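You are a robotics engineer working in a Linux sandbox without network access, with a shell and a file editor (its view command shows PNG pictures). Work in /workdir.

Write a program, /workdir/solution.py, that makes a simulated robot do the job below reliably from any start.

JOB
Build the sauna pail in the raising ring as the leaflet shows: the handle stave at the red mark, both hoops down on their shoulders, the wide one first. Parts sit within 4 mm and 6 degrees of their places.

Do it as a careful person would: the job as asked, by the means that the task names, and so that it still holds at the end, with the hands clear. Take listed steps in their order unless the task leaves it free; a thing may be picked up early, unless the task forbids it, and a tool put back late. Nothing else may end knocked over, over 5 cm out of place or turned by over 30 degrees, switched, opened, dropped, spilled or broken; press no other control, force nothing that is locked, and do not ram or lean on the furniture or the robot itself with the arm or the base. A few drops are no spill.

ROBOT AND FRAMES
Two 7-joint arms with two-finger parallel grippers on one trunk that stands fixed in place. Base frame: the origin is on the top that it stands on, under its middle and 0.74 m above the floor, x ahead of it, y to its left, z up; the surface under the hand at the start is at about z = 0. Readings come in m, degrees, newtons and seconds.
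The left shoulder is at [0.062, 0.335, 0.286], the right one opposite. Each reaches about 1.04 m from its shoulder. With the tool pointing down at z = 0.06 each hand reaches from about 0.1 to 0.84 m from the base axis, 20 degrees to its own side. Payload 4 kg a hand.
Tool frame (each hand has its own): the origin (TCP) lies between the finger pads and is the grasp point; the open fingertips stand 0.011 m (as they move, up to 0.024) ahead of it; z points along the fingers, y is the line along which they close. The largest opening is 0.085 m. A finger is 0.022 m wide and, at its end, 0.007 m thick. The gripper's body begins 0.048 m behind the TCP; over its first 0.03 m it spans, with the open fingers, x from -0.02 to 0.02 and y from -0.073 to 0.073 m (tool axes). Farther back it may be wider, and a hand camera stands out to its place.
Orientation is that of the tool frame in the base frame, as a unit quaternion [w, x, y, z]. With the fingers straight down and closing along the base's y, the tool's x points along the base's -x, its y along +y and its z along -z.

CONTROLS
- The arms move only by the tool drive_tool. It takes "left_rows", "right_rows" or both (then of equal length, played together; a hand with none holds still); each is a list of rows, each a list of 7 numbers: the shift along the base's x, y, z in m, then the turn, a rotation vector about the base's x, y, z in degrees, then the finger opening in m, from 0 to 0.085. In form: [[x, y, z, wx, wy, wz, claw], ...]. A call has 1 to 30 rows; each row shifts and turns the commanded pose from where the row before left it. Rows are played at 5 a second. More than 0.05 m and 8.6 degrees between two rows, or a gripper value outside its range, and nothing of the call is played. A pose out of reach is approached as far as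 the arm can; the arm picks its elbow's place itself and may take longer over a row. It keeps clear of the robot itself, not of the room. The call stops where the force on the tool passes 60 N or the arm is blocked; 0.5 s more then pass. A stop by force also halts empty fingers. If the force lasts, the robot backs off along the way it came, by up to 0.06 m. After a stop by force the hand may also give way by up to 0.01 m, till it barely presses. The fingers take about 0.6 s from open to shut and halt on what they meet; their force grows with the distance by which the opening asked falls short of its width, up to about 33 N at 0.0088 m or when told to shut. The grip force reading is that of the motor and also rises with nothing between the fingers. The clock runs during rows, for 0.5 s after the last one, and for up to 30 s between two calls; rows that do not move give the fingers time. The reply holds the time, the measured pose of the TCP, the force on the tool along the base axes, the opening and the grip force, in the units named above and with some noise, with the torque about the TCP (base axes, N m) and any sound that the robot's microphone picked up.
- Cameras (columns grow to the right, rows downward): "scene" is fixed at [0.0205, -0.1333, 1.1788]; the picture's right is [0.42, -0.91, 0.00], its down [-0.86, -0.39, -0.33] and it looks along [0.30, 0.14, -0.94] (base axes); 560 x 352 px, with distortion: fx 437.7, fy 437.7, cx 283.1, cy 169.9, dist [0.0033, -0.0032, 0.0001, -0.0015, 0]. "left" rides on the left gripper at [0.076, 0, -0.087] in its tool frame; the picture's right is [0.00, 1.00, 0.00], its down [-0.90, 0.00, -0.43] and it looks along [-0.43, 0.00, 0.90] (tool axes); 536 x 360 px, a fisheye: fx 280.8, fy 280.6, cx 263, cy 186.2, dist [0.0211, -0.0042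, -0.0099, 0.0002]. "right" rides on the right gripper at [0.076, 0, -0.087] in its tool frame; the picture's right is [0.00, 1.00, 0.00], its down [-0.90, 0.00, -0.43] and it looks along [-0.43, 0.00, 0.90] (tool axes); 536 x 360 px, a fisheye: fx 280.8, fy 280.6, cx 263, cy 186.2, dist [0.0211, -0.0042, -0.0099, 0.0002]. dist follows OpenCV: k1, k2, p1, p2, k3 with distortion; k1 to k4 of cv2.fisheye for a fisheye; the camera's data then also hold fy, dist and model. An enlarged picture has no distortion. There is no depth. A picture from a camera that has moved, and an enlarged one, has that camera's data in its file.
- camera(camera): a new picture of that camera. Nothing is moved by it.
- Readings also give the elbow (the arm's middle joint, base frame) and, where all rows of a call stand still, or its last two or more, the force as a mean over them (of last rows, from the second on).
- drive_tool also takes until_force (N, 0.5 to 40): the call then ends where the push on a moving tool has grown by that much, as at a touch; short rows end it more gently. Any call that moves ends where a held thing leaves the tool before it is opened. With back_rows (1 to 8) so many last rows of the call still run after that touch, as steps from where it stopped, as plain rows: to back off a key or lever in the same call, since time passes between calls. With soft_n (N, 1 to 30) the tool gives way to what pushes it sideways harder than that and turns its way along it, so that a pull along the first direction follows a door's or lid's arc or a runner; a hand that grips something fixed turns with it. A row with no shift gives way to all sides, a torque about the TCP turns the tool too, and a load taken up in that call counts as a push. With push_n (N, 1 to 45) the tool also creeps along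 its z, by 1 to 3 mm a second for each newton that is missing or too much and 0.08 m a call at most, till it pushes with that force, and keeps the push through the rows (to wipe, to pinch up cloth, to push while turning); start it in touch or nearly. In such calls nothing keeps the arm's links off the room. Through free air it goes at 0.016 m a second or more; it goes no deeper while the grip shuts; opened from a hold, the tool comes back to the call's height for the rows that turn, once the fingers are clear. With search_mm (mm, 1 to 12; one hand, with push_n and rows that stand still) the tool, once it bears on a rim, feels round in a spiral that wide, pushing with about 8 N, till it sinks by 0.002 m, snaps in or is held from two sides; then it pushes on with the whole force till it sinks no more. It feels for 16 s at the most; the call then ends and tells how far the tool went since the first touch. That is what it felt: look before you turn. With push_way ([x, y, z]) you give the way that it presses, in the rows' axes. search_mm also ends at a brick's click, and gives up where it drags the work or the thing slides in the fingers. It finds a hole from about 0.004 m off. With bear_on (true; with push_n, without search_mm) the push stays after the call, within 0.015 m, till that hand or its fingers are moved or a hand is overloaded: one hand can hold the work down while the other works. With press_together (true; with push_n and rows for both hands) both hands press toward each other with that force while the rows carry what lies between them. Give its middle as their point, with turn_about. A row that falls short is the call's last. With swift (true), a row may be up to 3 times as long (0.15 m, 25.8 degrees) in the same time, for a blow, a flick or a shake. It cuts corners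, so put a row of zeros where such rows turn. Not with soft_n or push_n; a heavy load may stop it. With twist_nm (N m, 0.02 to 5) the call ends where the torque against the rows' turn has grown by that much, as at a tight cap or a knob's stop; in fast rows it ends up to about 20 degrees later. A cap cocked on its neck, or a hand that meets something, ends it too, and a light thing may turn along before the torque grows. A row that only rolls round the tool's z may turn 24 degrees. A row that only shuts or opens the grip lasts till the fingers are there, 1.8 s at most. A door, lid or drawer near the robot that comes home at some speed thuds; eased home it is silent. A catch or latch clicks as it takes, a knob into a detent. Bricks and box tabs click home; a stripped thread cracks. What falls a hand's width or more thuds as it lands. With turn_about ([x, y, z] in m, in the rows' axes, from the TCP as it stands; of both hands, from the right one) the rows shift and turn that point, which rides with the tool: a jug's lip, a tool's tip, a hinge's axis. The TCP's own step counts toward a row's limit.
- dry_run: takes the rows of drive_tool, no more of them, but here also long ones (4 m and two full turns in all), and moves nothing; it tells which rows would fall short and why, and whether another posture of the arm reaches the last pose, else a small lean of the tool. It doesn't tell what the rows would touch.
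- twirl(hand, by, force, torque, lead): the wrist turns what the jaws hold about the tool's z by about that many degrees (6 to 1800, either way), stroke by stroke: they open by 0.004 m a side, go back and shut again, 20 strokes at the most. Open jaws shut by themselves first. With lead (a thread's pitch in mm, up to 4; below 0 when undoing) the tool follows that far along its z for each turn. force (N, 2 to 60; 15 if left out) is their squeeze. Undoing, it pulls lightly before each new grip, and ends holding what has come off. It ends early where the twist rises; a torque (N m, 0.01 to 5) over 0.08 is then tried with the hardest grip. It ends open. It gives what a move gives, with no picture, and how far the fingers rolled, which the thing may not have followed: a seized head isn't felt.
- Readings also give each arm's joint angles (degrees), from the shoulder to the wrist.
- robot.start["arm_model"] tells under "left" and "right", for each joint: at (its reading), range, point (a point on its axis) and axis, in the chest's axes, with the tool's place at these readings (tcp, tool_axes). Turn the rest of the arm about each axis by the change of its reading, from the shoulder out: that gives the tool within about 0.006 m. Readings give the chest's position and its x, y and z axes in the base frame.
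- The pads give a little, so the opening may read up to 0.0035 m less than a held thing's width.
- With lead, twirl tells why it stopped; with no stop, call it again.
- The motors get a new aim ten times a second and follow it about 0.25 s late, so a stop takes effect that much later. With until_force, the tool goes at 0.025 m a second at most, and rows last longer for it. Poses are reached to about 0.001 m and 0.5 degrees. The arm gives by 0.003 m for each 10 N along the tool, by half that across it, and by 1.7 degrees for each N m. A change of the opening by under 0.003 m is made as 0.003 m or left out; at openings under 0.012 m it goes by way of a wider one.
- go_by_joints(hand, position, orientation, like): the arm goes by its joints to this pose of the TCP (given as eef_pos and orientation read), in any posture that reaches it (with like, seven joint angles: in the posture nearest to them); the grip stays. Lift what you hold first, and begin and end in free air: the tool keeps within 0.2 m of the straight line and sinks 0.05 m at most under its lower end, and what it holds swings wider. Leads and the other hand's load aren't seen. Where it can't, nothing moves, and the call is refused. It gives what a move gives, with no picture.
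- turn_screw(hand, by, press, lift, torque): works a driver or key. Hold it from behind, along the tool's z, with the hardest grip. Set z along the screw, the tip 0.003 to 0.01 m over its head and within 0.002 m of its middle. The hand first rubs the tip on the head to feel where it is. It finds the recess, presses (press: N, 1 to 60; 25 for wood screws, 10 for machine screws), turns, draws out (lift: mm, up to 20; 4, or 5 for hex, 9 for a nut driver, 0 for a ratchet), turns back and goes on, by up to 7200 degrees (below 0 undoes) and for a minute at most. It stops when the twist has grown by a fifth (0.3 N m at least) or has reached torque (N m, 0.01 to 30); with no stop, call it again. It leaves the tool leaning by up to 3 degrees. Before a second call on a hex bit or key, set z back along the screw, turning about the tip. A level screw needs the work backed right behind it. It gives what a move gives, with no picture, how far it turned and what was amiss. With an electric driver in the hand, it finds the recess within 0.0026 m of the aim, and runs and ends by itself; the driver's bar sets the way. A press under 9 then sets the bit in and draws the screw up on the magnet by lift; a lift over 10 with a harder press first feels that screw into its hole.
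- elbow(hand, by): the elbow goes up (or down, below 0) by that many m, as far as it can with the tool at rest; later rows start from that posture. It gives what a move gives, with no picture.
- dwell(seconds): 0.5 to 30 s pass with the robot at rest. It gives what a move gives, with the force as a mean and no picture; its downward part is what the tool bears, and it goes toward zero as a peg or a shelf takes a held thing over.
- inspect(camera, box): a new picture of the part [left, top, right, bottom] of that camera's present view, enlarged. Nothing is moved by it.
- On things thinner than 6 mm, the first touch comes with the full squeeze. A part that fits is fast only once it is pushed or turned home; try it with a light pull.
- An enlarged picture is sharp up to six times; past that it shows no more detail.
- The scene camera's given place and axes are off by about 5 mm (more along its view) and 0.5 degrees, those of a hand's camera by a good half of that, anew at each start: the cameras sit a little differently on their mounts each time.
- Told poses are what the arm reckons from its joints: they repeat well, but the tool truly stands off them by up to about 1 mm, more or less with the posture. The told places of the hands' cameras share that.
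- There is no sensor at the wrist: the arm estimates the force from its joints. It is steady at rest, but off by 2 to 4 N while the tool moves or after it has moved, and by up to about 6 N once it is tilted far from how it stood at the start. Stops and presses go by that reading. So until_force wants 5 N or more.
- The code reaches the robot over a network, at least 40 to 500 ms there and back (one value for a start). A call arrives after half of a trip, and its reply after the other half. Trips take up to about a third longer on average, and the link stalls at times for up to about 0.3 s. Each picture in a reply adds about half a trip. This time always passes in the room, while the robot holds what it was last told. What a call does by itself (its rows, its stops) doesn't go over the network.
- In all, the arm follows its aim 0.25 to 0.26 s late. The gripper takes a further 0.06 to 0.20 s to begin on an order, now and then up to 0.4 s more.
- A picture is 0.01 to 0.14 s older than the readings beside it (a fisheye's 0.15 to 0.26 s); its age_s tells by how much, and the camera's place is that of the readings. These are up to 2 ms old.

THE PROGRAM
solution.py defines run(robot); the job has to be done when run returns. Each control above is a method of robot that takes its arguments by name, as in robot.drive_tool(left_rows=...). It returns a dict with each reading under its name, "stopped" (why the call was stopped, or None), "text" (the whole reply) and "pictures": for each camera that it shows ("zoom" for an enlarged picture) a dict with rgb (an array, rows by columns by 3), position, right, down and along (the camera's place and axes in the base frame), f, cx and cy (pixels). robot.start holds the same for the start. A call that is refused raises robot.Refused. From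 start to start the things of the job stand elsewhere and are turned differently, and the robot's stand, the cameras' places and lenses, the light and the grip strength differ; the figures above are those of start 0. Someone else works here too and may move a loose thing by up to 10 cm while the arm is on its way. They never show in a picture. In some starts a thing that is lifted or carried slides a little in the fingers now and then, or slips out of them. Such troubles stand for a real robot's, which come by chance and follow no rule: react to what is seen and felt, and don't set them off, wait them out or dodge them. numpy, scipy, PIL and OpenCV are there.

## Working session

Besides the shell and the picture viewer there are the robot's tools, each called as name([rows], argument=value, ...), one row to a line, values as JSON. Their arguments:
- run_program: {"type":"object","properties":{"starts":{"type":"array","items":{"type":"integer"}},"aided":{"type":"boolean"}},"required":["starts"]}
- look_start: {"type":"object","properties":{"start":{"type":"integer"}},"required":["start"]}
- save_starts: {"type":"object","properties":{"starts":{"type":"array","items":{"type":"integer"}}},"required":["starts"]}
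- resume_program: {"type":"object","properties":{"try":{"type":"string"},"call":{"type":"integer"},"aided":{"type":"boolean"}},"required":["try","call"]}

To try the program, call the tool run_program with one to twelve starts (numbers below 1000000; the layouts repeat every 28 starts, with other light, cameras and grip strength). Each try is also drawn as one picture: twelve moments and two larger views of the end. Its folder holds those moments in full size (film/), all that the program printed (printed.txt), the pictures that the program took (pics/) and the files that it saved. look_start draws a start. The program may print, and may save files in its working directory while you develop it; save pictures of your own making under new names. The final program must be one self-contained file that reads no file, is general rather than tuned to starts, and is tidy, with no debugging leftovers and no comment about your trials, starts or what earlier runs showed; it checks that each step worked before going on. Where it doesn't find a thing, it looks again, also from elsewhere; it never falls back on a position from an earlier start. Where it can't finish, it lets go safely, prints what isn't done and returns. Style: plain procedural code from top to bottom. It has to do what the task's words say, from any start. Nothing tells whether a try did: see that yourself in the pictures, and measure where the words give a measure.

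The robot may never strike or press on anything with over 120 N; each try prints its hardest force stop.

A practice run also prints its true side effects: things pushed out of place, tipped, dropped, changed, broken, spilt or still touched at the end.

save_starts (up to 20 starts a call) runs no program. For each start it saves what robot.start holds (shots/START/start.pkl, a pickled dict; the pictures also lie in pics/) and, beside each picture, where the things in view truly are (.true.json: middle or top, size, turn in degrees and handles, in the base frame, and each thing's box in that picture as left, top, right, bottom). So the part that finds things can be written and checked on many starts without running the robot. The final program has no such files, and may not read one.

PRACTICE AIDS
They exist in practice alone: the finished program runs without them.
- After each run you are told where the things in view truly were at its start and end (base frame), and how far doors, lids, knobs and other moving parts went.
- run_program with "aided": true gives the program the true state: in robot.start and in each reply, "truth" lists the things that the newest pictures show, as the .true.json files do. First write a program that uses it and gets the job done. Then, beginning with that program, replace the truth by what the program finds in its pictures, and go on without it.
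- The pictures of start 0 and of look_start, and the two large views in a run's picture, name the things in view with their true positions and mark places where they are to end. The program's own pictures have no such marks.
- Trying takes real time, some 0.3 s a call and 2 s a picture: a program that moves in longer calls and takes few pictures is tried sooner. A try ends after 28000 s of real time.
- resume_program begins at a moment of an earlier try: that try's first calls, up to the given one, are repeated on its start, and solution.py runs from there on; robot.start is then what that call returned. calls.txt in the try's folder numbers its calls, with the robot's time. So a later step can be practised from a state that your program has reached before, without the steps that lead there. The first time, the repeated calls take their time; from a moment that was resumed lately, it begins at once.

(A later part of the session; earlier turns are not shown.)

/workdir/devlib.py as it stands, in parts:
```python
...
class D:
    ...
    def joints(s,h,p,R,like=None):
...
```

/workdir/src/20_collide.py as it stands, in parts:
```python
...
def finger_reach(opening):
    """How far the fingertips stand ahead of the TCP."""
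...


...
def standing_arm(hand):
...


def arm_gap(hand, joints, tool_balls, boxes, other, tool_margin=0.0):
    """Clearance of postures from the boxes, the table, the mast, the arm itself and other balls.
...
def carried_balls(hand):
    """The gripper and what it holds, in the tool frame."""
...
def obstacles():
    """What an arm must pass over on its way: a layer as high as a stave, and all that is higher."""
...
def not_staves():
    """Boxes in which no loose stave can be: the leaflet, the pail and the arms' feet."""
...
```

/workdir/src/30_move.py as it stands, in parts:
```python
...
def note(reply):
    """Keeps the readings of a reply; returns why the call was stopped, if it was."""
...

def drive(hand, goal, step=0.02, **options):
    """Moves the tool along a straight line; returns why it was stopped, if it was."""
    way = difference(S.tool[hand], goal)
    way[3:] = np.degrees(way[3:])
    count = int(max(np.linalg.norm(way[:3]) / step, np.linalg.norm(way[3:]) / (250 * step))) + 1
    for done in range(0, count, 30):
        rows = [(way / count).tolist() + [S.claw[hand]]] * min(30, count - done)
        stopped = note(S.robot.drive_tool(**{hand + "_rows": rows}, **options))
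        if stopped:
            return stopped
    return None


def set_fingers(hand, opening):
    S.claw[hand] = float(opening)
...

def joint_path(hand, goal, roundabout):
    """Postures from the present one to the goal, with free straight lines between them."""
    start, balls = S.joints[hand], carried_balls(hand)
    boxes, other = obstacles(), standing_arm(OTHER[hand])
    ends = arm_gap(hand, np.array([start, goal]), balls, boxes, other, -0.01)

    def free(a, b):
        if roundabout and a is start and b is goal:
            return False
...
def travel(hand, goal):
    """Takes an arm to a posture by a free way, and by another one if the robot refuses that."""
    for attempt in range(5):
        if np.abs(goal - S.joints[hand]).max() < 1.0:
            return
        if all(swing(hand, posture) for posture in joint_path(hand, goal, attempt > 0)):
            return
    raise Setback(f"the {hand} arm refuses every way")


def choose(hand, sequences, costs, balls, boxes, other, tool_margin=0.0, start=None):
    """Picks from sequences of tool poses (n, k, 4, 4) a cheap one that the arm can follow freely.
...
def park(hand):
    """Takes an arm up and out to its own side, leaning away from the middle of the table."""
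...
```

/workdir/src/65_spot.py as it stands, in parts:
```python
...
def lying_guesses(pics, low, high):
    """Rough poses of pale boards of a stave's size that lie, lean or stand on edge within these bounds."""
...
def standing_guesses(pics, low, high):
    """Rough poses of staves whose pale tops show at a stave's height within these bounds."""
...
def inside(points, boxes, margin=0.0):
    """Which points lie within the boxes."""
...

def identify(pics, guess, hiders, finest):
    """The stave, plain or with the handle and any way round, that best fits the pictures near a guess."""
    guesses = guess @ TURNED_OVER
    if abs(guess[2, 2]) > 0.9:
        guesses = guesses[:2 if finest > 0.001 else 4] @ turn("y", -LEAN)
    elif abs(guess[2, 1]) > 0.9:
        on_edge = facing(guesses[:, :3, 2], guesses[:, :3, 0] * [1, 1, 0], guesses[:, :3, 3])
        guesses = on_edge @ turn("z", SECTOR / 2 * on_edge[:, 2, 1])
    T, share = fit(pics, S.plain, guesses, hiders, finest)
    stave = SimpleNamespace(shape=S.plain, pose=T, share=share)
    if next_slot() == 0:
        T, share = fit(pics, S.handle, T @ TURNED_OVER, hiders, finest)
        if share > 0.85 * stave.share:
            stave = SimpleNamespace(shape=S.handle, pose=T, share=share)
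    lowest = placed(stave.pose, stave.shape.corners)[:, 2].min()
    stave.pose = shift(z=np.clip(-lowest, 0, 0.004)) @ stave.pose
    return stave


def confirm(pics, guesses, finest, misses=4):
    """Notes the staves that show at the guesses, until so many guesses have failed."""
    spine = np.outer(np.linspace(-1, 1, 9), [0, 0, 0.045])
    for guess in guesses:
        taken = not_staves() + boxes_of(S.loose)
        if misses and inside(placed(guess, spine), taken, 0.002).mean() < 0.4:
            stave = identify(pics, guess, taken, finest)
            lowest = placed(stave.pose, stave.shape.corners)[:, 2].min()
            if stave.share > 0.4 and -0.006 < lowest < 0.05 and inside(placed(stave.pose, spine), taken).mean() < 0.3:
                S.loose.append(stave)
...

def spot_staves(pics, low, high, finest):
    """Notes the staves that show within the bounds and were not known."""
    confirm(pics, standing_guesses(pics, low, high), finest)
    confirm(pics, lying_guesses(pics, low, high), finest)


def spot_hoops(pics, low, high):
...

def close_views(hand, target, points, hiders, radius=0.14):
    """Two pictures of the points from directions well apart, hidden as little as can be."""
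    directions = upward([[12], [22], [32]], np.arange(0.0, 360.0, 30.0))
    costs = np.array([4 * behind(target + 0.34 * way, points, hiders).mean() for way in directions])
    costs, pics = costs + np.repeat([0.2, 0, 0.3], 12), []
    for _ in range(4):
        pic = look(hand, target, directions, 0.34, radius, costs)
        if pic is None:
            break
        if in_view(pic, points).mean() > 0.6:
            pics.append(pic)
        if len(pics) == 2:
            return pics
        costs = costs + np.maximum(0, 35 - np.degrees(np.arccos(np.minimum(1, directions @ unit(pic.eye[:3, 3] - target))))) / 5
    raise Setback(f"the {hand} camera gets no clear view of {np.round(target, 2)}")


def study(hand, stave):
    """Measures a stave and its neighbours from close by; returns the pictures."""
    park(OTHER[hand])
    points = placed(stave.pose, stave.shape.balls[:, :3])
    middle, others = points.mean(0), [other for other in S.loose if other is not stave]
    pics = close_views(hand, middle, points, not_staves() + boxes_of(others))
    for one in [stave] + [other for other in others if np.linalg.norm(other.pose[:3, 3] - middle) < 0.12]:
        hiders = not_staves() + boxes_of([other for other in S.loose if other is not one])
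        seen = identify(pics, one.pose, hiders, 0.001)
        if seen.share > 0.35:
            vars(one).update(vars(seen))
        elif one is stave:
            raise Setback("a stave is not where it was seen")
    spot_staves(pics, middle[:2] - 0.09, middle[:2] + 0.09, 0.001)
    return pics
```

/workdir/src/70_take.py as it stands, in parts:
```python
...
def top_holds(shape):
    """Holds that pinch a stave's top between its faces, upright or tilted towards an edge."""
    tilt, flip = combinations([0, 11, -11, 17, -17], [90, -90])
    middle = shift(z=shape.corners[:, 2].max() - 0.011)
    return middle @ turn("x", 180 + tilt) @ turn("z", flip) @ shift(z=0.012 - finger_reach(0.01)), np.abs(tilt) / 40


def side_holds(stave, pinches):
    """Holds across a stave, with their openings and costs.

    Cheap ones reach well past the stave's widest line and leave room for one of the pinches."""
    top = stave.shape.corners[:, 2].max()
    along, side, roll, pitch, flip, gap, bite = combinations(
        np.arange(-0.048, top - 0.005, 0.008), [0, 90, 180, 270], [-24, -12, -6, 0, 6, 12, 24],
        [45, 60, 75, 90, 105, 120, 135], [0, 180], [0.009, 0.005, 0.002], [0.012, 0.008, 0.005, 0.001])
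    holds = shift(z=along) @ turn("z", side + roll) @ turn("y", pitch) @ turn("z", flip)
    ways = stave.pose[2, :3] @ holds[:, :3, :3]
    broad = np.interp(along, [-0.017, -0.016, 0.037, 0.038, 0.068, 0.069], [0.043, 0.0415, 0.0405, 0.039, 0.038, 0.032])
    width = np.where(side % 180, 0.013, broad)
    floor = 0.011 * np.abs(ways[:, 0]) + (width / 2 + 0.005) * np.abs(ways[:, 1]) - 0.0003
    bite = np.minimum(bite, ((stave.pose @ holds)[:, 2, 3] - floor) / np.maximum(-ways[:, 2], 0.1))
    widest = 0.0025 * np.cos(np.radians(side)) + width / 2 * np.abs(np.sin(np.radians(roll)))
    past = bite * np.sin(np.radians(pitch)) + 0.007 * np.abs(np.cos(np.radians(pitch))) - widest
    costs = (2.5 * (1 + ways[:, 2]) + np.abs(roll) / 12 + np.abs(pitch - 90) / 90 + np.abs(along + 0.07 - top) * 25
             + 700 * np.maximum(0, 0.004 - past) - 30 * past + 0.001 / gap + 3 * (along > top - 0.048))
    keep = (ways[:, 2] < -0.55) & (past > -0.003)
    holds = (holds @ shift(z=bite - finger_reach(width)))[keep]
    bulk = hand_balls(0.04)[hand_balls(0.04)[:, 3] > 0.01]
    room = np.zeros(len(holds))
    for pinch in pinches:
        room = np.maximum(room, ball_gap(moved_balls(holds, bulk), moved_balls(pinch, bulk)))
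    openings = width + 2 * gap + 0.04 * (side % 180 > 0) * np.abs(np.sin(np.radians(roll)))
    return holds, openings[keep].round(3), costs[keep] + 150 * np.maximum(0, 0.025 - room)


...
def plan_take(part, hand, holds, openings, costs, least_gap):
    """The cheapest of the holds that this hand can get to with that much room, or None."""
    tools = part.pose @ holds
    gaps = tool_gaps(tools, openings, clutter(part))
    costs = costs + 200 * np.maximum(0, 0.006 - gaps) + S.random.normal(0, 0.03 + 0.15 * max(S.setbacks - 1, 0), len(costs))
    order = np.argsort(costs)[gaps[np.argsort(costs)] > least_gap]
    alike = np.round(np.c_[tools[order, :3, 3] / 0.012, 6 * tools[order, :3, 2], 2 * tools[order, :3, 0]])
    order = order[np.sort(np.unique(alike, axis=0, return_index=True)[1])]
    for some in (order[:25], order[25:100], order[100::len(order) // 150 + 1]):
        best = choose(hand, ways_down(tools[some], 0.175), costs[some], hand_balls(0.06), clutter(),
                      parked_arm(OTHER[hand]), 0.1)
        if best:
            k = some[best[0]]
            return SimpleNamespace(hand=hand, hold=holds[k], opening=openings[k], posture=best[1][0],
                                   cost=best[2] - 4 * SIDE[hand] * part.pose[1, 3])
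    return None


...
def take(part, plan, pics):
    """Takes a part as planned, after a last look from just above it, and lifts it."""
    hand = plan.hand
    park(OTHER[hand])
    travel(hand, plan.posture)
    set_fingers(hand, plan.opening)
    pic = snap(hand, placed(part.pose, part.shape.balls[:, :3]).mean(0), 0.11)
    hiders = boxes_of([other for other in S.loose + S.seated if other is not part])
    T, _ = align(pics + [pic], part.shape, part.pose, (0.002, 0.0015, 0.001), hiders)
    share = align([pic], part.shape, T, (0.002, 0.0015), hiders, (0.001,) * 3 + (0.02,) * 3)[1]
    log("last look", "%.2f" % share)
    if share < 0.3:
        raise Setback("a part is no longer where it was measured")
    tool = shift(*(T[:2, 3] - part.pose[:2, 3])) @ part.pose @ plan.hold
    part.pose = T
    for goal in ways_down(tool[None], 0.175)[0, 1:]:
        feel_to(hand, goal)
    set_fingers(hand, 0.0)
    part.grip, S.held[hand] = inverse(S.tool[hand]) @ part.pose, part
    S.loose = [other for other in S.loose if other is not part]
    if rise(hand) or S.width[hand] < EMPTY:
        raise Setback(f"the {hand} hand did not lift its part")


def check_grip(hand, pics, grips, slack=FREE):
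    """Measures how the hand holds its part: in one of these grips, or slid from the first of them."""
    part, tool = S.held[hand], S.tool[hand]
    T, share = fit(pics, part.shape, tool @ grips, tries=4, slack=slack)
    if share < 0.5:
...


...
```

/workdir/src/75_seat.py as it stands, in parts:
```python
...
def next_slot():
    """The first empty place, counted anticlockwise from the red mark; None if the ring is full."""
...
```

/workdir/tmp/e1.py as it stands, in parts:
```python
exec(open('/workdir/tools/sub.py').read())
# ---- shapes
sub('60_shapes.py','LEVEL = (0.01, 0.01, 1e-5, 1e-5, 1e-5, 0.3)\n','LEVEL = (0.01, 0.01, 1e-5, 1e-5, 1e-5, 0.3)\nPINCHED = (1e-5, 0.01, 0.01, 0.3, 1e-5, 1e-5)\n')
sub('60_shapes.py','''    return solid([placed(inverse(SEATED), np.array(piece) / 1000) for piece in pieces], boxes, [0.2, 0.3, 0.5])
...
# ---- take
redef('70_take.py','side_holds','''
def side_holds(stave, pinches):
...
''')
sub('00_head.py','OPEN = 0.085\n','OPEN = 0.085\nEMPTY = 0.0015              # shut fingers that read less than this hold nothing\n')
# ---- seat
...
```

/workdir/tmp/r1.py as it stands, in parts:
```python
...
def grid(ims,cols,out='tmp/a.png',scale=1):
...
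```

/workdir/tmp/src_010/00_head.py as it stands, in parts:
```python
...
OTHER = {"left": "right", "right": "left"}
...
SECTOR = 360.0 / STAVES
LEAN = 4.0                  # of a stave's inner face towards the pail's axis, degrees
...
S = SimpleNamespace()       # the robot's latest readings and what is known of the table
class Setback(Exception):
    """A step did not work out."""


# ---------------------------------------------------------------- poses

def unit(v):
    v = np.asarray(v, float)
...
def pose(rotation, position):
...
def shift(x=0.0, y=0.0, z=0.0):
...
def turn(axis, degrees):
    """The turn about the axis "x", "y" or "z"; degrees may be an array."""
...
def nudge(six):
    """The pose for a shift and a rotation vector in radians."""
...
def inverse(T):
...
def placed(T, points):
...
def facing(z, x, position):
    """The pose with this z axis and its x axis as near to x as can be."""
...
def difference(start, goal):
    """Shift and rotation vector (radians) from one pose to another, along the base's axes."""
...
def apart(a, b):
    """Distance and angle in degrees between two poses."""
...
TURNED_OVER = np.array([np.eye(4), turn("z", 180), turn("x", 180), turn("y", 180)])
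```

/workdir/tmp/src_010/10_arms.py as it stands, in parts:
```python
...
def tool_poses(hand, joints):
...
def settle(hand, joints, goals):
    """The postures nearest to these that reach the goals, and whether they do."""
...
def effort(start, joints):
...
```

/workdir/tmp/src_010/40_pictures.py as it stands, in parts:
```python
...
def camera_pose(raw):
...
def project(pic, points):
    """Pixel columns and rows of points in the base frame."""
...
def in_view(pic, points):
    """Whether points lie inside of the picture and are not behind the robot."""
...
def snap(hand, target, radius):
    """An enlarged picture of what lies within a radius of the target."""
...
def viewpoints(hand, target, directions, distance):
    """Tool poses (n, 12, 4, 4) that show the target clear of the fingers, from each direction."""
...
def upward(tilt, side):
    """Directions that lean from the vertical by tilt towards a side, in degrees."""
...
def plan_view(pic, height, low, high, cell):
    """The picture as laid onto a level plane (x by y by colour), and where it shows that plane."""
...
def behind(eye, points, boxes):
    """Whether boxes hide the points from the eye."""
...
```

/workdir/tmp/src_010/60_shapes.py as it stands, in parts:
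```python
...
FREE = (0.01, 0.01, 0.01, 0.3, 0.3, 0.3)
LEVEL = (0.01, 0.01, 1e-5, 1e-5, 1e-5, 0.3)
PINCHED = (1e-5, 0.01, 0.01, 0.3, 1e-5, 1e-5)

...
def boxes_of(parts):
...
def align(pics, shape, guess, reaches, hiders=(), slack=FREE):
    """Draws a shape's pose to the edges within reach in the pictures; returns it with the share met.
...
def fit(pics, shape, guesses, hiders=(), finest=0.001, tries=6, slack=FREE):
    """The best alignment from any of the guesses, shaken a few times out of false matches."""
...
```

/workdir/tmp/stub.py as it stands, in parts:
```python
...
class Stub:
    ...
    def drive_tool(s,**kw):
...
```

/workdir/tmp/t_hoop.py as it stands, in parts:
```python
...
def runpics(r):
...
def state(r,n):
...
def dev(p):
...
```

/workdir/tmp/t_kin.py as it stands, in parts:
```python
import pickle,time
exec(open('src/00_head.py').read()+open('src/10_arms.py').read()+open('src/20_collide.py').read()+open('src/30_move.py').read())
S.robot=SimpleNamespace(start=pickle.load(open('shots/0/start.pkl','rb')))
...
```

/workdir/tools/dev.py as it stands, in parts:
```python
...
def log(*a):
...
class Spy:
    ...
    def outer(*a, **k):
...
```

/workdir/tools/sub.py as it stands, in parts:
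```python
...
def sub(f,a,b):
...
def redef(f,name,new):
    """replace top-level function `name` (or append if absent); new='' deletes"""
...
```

View /workdir/tmp/a.png

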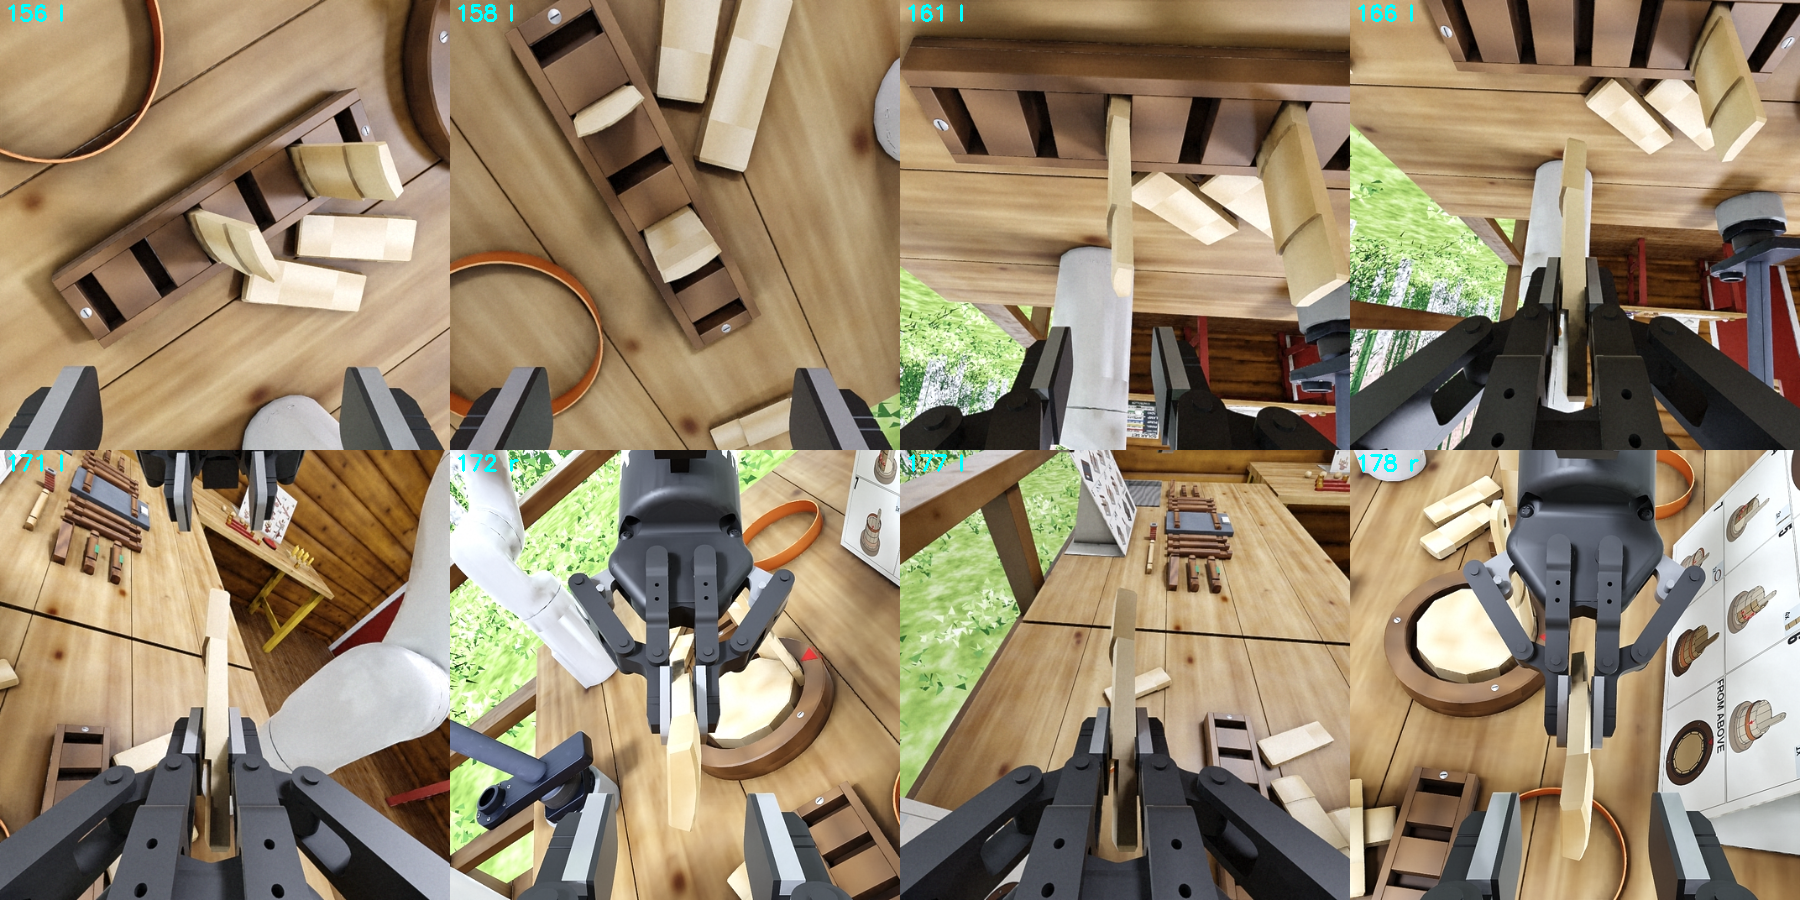

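```bash
cd /workdir && grep -h "study ->" runs/010*/log.txt runs/009*/log.txt | grep -E "z-(1|0\.9)" | cut -c1-150; cat > tmp/e.py <<'E'
exec(open('tools/sub.py').read())
# ---- moving
sub('00_head.py','''    """A step did not work out."""
''','''    """A step did not work out."""


class NoWay(Setback):
    """An arm cannot get to where it is wanted."""
''')
redef('30_move.py','drive','''
def drive(hand, goal, step=0.02, **options):
    """Moves the tool along a straight line; returns why it was stopped, if it was."""
    way = difference(S.tool[hand], goal)
    way[3:] = np.degrees(way[3:])
    count = int(max(np.linalg.norm(way[:3]) / step, np.linalg.norm(way[3:]) / (250 * step))) + 1
    for done in range(0, count, 30):
        rows = [(way / count).tolist() + [S.claw[hand]]] * min(30, count - done)
        stopped = note(S.robot.drive_tool(**{hand + "_rows": rows}, **options))
        if stopped:
            return stopped
    distance, angle = apart(S.tool[hand], goal)
    return "out of reach" if "out of reach" in S.reply["text"] and (distance > 0.002 or angle > 2) else None
''')
redef('30_move.py','joint_path','''
def strays(track, ends):
    """How far tool poses leave the straight line between two others, or tilt more than both."""
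    span = ends[1, :3, 3] - ends[0, :3, 3]
    offsets = track[:, :3, 3] - ends[0, :3, 3]
    shares = np.clip(offsets @ span / (span @ span + 1e-9), 0, 1)
    return max(np.linalg.norm(offsets - shares[:, None] * span, axis=1).max(),
               track[:, 2, 2].max() - ends[:, 2, 2].max())


def random_via(hand, start, goal, attempt):
    """A posture somewhere between two others; mostly one with the tool a little over its straight way."""
    share, limits = S.random.random(), S.arms[hand].limits
    via = start + share * (goal - start) + S.random.normal(0, 6 + attempt / 4, 7)
    if attempt % 5 < 4 - attempt // 100:
        first, last, rough = tool_poses(hand, np.array([start, goal, via]))
        between = first + share * (last - first)
        offset = S.random.normal(0, 0.015 + 0.0007 * attempt, 3)
        wanted = facing(between[:3, 2], rough[:3, 0], between[:3, 3] + [*offset[:2], abs(offset[2])])
        via = settle(hand, via[None], wanted[None])[0][0]
    return np.clip(via, limits[:, 0] + 6, limits[:, 1] - 6)


def joint_path(hand, goal, roundabout):
    """Postures from the present one to the goal, with free straight lines between them.

    A load is kept low, upright and near the straight way, as far as that can be done."""
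    start, balls = S.joints[hand], carried_balls(hand)
    boxes, other = obstacles(), standing_arm(OTHER[hand])
    ends = tool_poses(hand, np.array([start, goal]))
    end_gaps = arm_gap(hand, np.array([start, goal]), balls, boxes, other, -0.01)

    def free(a, b, attempt):
        line = np.linspace(a, b, int(np.abs(b - a).max() / 2.5) + 3)
        if roundabout and a is start and b is goal:
            return False
        if S.held[hand] is not None and strays(tool_poses(hand, line), ends) > 0.05 + 0.0015 * attempt:
            return False
        wanted = np.minimum(0.012, np.minimum(end_gaps[0] - 0.003 + 0.15 * effort(start, line),
                                              end_gaps[1] - 0.003 + 0.15 * effort(goal, line)))
        return all((arm_gap(hand, line[i::4], balls, boxes, other, -0.01) > wanted[i::4]).all()
                   for i in range(min(4, len(line))))

    if free(start, goal, 0):
        return [goal]
    routes = [[start]], [[goal]]
    for attempt in range(400):
        side, via = attempt % 2, random_via(hand, start, goal, attempt)
        near, far = (min(routes[k], key=lambda route: effort(route[-1], via)) for k in (side, 1 - side))
        if free(near[-1], via, attempt):
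            routes[side].append(near + [via])
            if free(via, far[-1], attempt):
                path, short = (near + [via] + far[::-1])[::1 - 2 * side], []
                while len(path) > 1:
                    reach = next(k for k in range(len(path) - 1, 0, -1) if k == 1 or free(path[0], path[k], attempt))
                    path = path[reach:]
                    short.append(path[0])
                return short
    raise NoWay(f"no free way for the {hand} arm")
''')
sub('30_move.py','raise Setback(f"the {hand} arm refuses every way")','raise NoWay(f"the {hand} arm refuses every way")')
# ---- looking
redef('40_pictures.py','look','''
def near_to(directions, way):
    """A cost for directions within 35 degrees of this way."""
    return np.maximum(0, 35 - np.degrees(np.arccos(np.minimum(1, directions @ unit(way))))) / 5


def look(hand, target, directions, distance, radius, costs=0.0):
    """Moves a camera to see the target from the cheapest of the directions; None if it cannot.

    The other arm is left room to go down."""
    poses = viewpoints(hand, target, directions, distance)
    costs = np.ravel(costs) + np.zeros(len(poses))
    other = standing_arm(OTHER[hand])
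    other = np.vstack([other + [0, 0, 0, 0.015]] + [other[FOOT_BALLS + 8:] + [0, 0, -z, 0.015] for z in (0.07, 0.14)])
    for _ in range(3):
        best = choose(hand, poses.reshape(-1, 1, 4, 4), np.repeat(costs, poses.shape[1]), carried_balls(hand),
                      obstacles(), other, -0.01)
        if best is None:
            break
        try:
            travel(hand, best[1][0])
            return snap(hand, target, radius)
        except NoWay:
            costs = costs + near_to(directions, directions[best[0] // poses.shape[1]])
    return None
''')
# ---- fitting
sub('60_shapes.py','''PINCHED = (''','''SNUG = (0.001, 0.001, 0.001, 0.02, 0.02, 0.02)
PINCHED = (''')
redef('60_shapes.py','support','''
def support(pics, shape, T, hiders=()):
    """The share of a shape's edges that the clearest of the pictures shows at this pose."""
    return max(align([pic], shape, T, (0.002, 0.0015), hiders, SNUG)[1] for pic in pics)
''')
redef('65_spot.py','identify','''
def identify(pics, guess, hiders, finest):
    """The stave, plain or with the handle and any way round, that best fits the pictures near a guess."""
    guesses = guess @ TURNED_OVER
    if abs(guess[2, 2]) > 0.9:
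        guesses = guesses[np.argsort(-guesses[:, 2, 2])] @ turn("y", -LEAN)
    elif abs(guess[2, 1]) > 0.9:
        on_edge = facing(guesses[:, :3, 2], guesses[:, :3, 0] * [1, 1, 0], guesses[:, :3, 3])
        guesses = on_edge @ turn("z", SECTOR / 2 * on_edge[:, 2, 1])
    T, share = fit(pics, S.plain, guesses[guesses[:, 2, 2] > -0.9], hiders, finest)
    stave = SimpleNamespace(shape=S.plain, pose=T, share=share)
    if abs(guess[2, 2]) > 0.9 and finest <= 0.001:
        T, share = fit(pics, S.plain, guesses[2:], hiders, finest)
        if share > 1.15 * stave.share:
            stave = SimpleNamespace(shape=S.plain, pose=T, share=share)
    if next_slot() == 0:
        T, share = fit(pics, S.handle, stave.pose @ TURNED_OVER, hiders, finest)
        if share > 0.85 * stave.share:
            stave = SimpleNamespace(shape=S.handle, pose=T, share=share)
    lowest = placed(stave.pose, stave.shape.corners)[:, 2].min()
    stave.pose = shift(z=np.clip(-lowest, 0, 0.004)) @ stave.pose
    return stave


def spine(T):
    """Points along the middle of a stave."""
    return placed(T, np.outer(np.linspace(-1, 1, 9), [0, 0, 0.045]))
''')
redef('65_spot.py','confirm','''
def confirm(pics, guesses, finest, misses):
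    """Notes the staves that show at the guesses, until so many guesses have failed."""
    for guess in guesses:
        taken = not_staves() + boxes_of(S.loose)
        if misses and inside(spine(guess), taken, 0.002).mean() < 0.4:
            stave = identify(pics, guess, taken, finest)
            lowest = placed(stave.pose, stave.shape.corners)[:, 2].min()
            if stave.share > 0.4 and -0.006 < lowest < 0.05 and inside(spine(stave.pose), taken).mean() < 0.3:
                S.loose.append(stave)
            else:
                misses -= 1
''')
redef('65_spot.py','spot_staves','''
def spot_staves(pics, low, high, finest):
    """Notes the staves that show within the bounds and were not known."""
    confirm(pics, standing_guesses(pics, low, high), finest, 4)
    confirm(pics, lying_guesses(pics, low, high), finest, 4 + 3 * min(S.stalls, 4))
''')
redef('65_spot.py','close_views','''
def close_views(hand, points, face, hiders):
    """Two pictures of the points from directions well apart, clear of hiders and not along the face."""
    target, directions = points.mean(0), upward([[12], [22], [32], [42]], np.arange(0.0, 360.0, 30.0))
    costs = np.array([4 * behind(target + 0.34 * way, points, hiders).mean() for way in directions])
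    costs += np.repeat([0.2, 0, 0.3, 0.7], 12) + 5 * np.maximum(0, 0.5 - np.abs(directions @ face))
    pics = []
    for _ in range(4):
        pic = look(hand, target, directions, 0.34, 0.14, costs)
        if pic is None:
            break
        if in_view(pic, points).mean() > 0.6:
            pics.append(pic)
        if len(pics) == 2:
            return pics
        costs += near_to(directions, pic.eye[:3, 3] - target)
    raise Setback(f"the {hand} camera gets no clear view of {np.round(target, 2)}")
''')
redef('65_spot.py','study','''
def study(hand, stave):
    """Measures a stave and its neighbours from close by; returns the pictures."""
    park(OTHER[hand])
    points = placed(stave.pose, stave.shape.balls[:, :3])
    middle, others = points.mean(0), [other for other in S.loose if other is not stave]
    pics = close_views(hand, points, stave.pose[:3, 0], not_staves() + boxes_of(others))
    for one in [stave] + [other for other in others if np.linalg.norm(other.pose[:3, 3] - middle) < 0.12]:
        hiders = not_staves() + boxes_of([other for other in S.loose if other is not one])
        seen = identify(pics, one.pose, hiders, 0.001)
        if seen.share > 0.35:
            vars(one).update(vars(seen))
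        elif one is stave:
            raise Setback("a stave is not where it was seen")
    S.loose = [stave] + [other for other in others if inside(spine(other.pose), boxes_of([stave])).mean() < 0.5]
    spot_staves(pics, middle[:2] - 0.09, middle[:2] + 0.09, 0.001)
    return pics
''')
# ---- taking
sub('70_take.py','[0, 11, -11, 17, -17]','[0, 11, -11, 17, -17, 26, -26]')
sub('70_take.py','keep = (ways[:, 2] < -0.55) & (past > -0.003)','keep = (ways[:, 2] < -0.55) & (past > -0.0015) & (bite > -0.0005)')
sub('70_take.py','S.setbacks','S.stalls')
sub('70_take.py','''    share = align([pic], part.shape, T, (0.002, 0.0015), hiders, (0.001,) * 3 + (0.02,) * 3)[1]
    log("last look", "%.2f" % share)
    if share < 0.3:
''','''    if support([pic], part.shape, T, hiders) < 0.3:
''')
redef('70_take.py','check_grip','''
def find_grip(hand, pics, grips, slack=FREE):
    """The held part's grip, one of these or slid from the first of them, and how well the pictures bear it out."""
    part, tool = S.held[hand], S.tool[hand]
    T, share = fit(pics, part.shape, tool @ grips, tries=4, slack=slack)
    if share < 0.5:
        pads = tool @ shift(z=finger_reach(S.width[hand]) - 0.005)
        slides = nudge(S.random.normal(0, [0.005, 0, 0.005, 0, 0, 0.1 * (slack is FREE)], (26, 6)))
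        swings = pads @ turn("y", np.r_[np.arange(-48.0, 49.0, 6.0), np.arange(-12.0, 13.0, 3.0)]) @ inverse(pads)
        slid, better = fit(pics, part.shape, swings @ tool @ slides @ grips[0], slack=slack)
        T = slid if better > 1.1 * share else T
    return inverse(tool) @ T, support(pics, part.shape, T)


def check_grip(hand, pics, grips, slack=FREE):
    """Notes how the hand holds its part; returns by what distance and angle that has changed."""
    part = S.held[hand]
    grip, share = find_grip(hand, pics, grips, slack)
    if share < 0.35:
        raise Setback(f"the {hand} hand does not hold its part as it should")
    before, part.grip = part.grip, grip
    return apart(before, grip)
''')
sub('90_run.py','S.setbacks','S.stalls')
E
python3 tmp/e.py; grep -n "stalls" src/*.py
```

```text
[ 120  363.8] study -> <stave [0.335 0.204 0.064] z-1.00> 0.43 truth pail stave [0. 0. 2.] tilt 0 (mine 176) (2.7s)
[ 158  525.0] study -> <stave [0.286 0.299 0.065] z-1.00> 0.48 truth pail stave [-1.  1.  1.] tilt 0 (mine 176) (2.0s)
[ 384 1097.3] study -> <stave [ 0.206 -0.092  0.068] z-1.00> 0.42 truth pail stave [-1.  0.  2.] tilt 0 (mine 177) (1.6s)
src/65_spot.py:197:    confirm(pics, lying_guesses(pics, low, high), finest, 4 + 3 * min(S.stalls, 4))
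src/70_take.py:65:    costs = costs + 200 * np.maximum(0, 0.006 - gaps) + S.random.normal(0, 0.03 + 0.15 * max(S.stalls - 1, 0), len(costs))
src/90_run.py:17:    S.hoops_on = S.surveys = S.stalls = 0
src/90_run.py:49:        if S.hoops_on == 2 or S.stalls == 8:
src/90_run.py:62:            S.stalls, S.stock_taken = S.stalls + 1, False
src/90_run.py:64:            S.stalls = 0
```

```bash
cd /workdir && cat > tmp/v14.py <<'E'
exec(open('tmp/t_hoop.py').read())
ims=[]
for r in sorted(glob.glob('runs/010*'))[:12]:
    r=r[5:]; P=[p for p in runpics(r) if p[0]<700]; state(r,60); c=S.ring[:2,3]
    best=[]
    for p in P[10:130]:
        raw=p[2]['pictures']['zoom']; pos=np.array(raw['position']); pic=SimpleNamespace(eye=camera_pose(raw),f=raw['f'],centre=np.array([raw['cx'],raw['cy']]))
        pts=np.array([[c[0]+x,c[1]+y,0] for x in np.linspace(-.3,.4,6) for y in np.linspace(-1,-.6,5)]); uv=project(pic,pts)
        best.append((((uv>0)&(uv<536)).all(1).mean()*min(1,pos[2]/0.45),p[0],p))
    pic=dev(max(best)[2]); plan,shown=plan_view(pic,0.0,c+[-0.4,-1.1],c+[0.5,-0.5],0.002)
    im=np.ascontiguousarray((np.clip(plan*170,0,255)*(0.3+0.7*shown[...,None])).astype(np.uint8)[::-1,::-1])
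    for y in (0.6,0.7,0.8): cv2.line(im,(int((y-0.5)/0.002),0),(int((y-0.5)/0.002),449),(0,0,255),1)
    ims.append(im)
grid(ims,6)
E
OMP_NUM_THREADS=1 python3 tmp/v14.py
```

```text
(no output)
```

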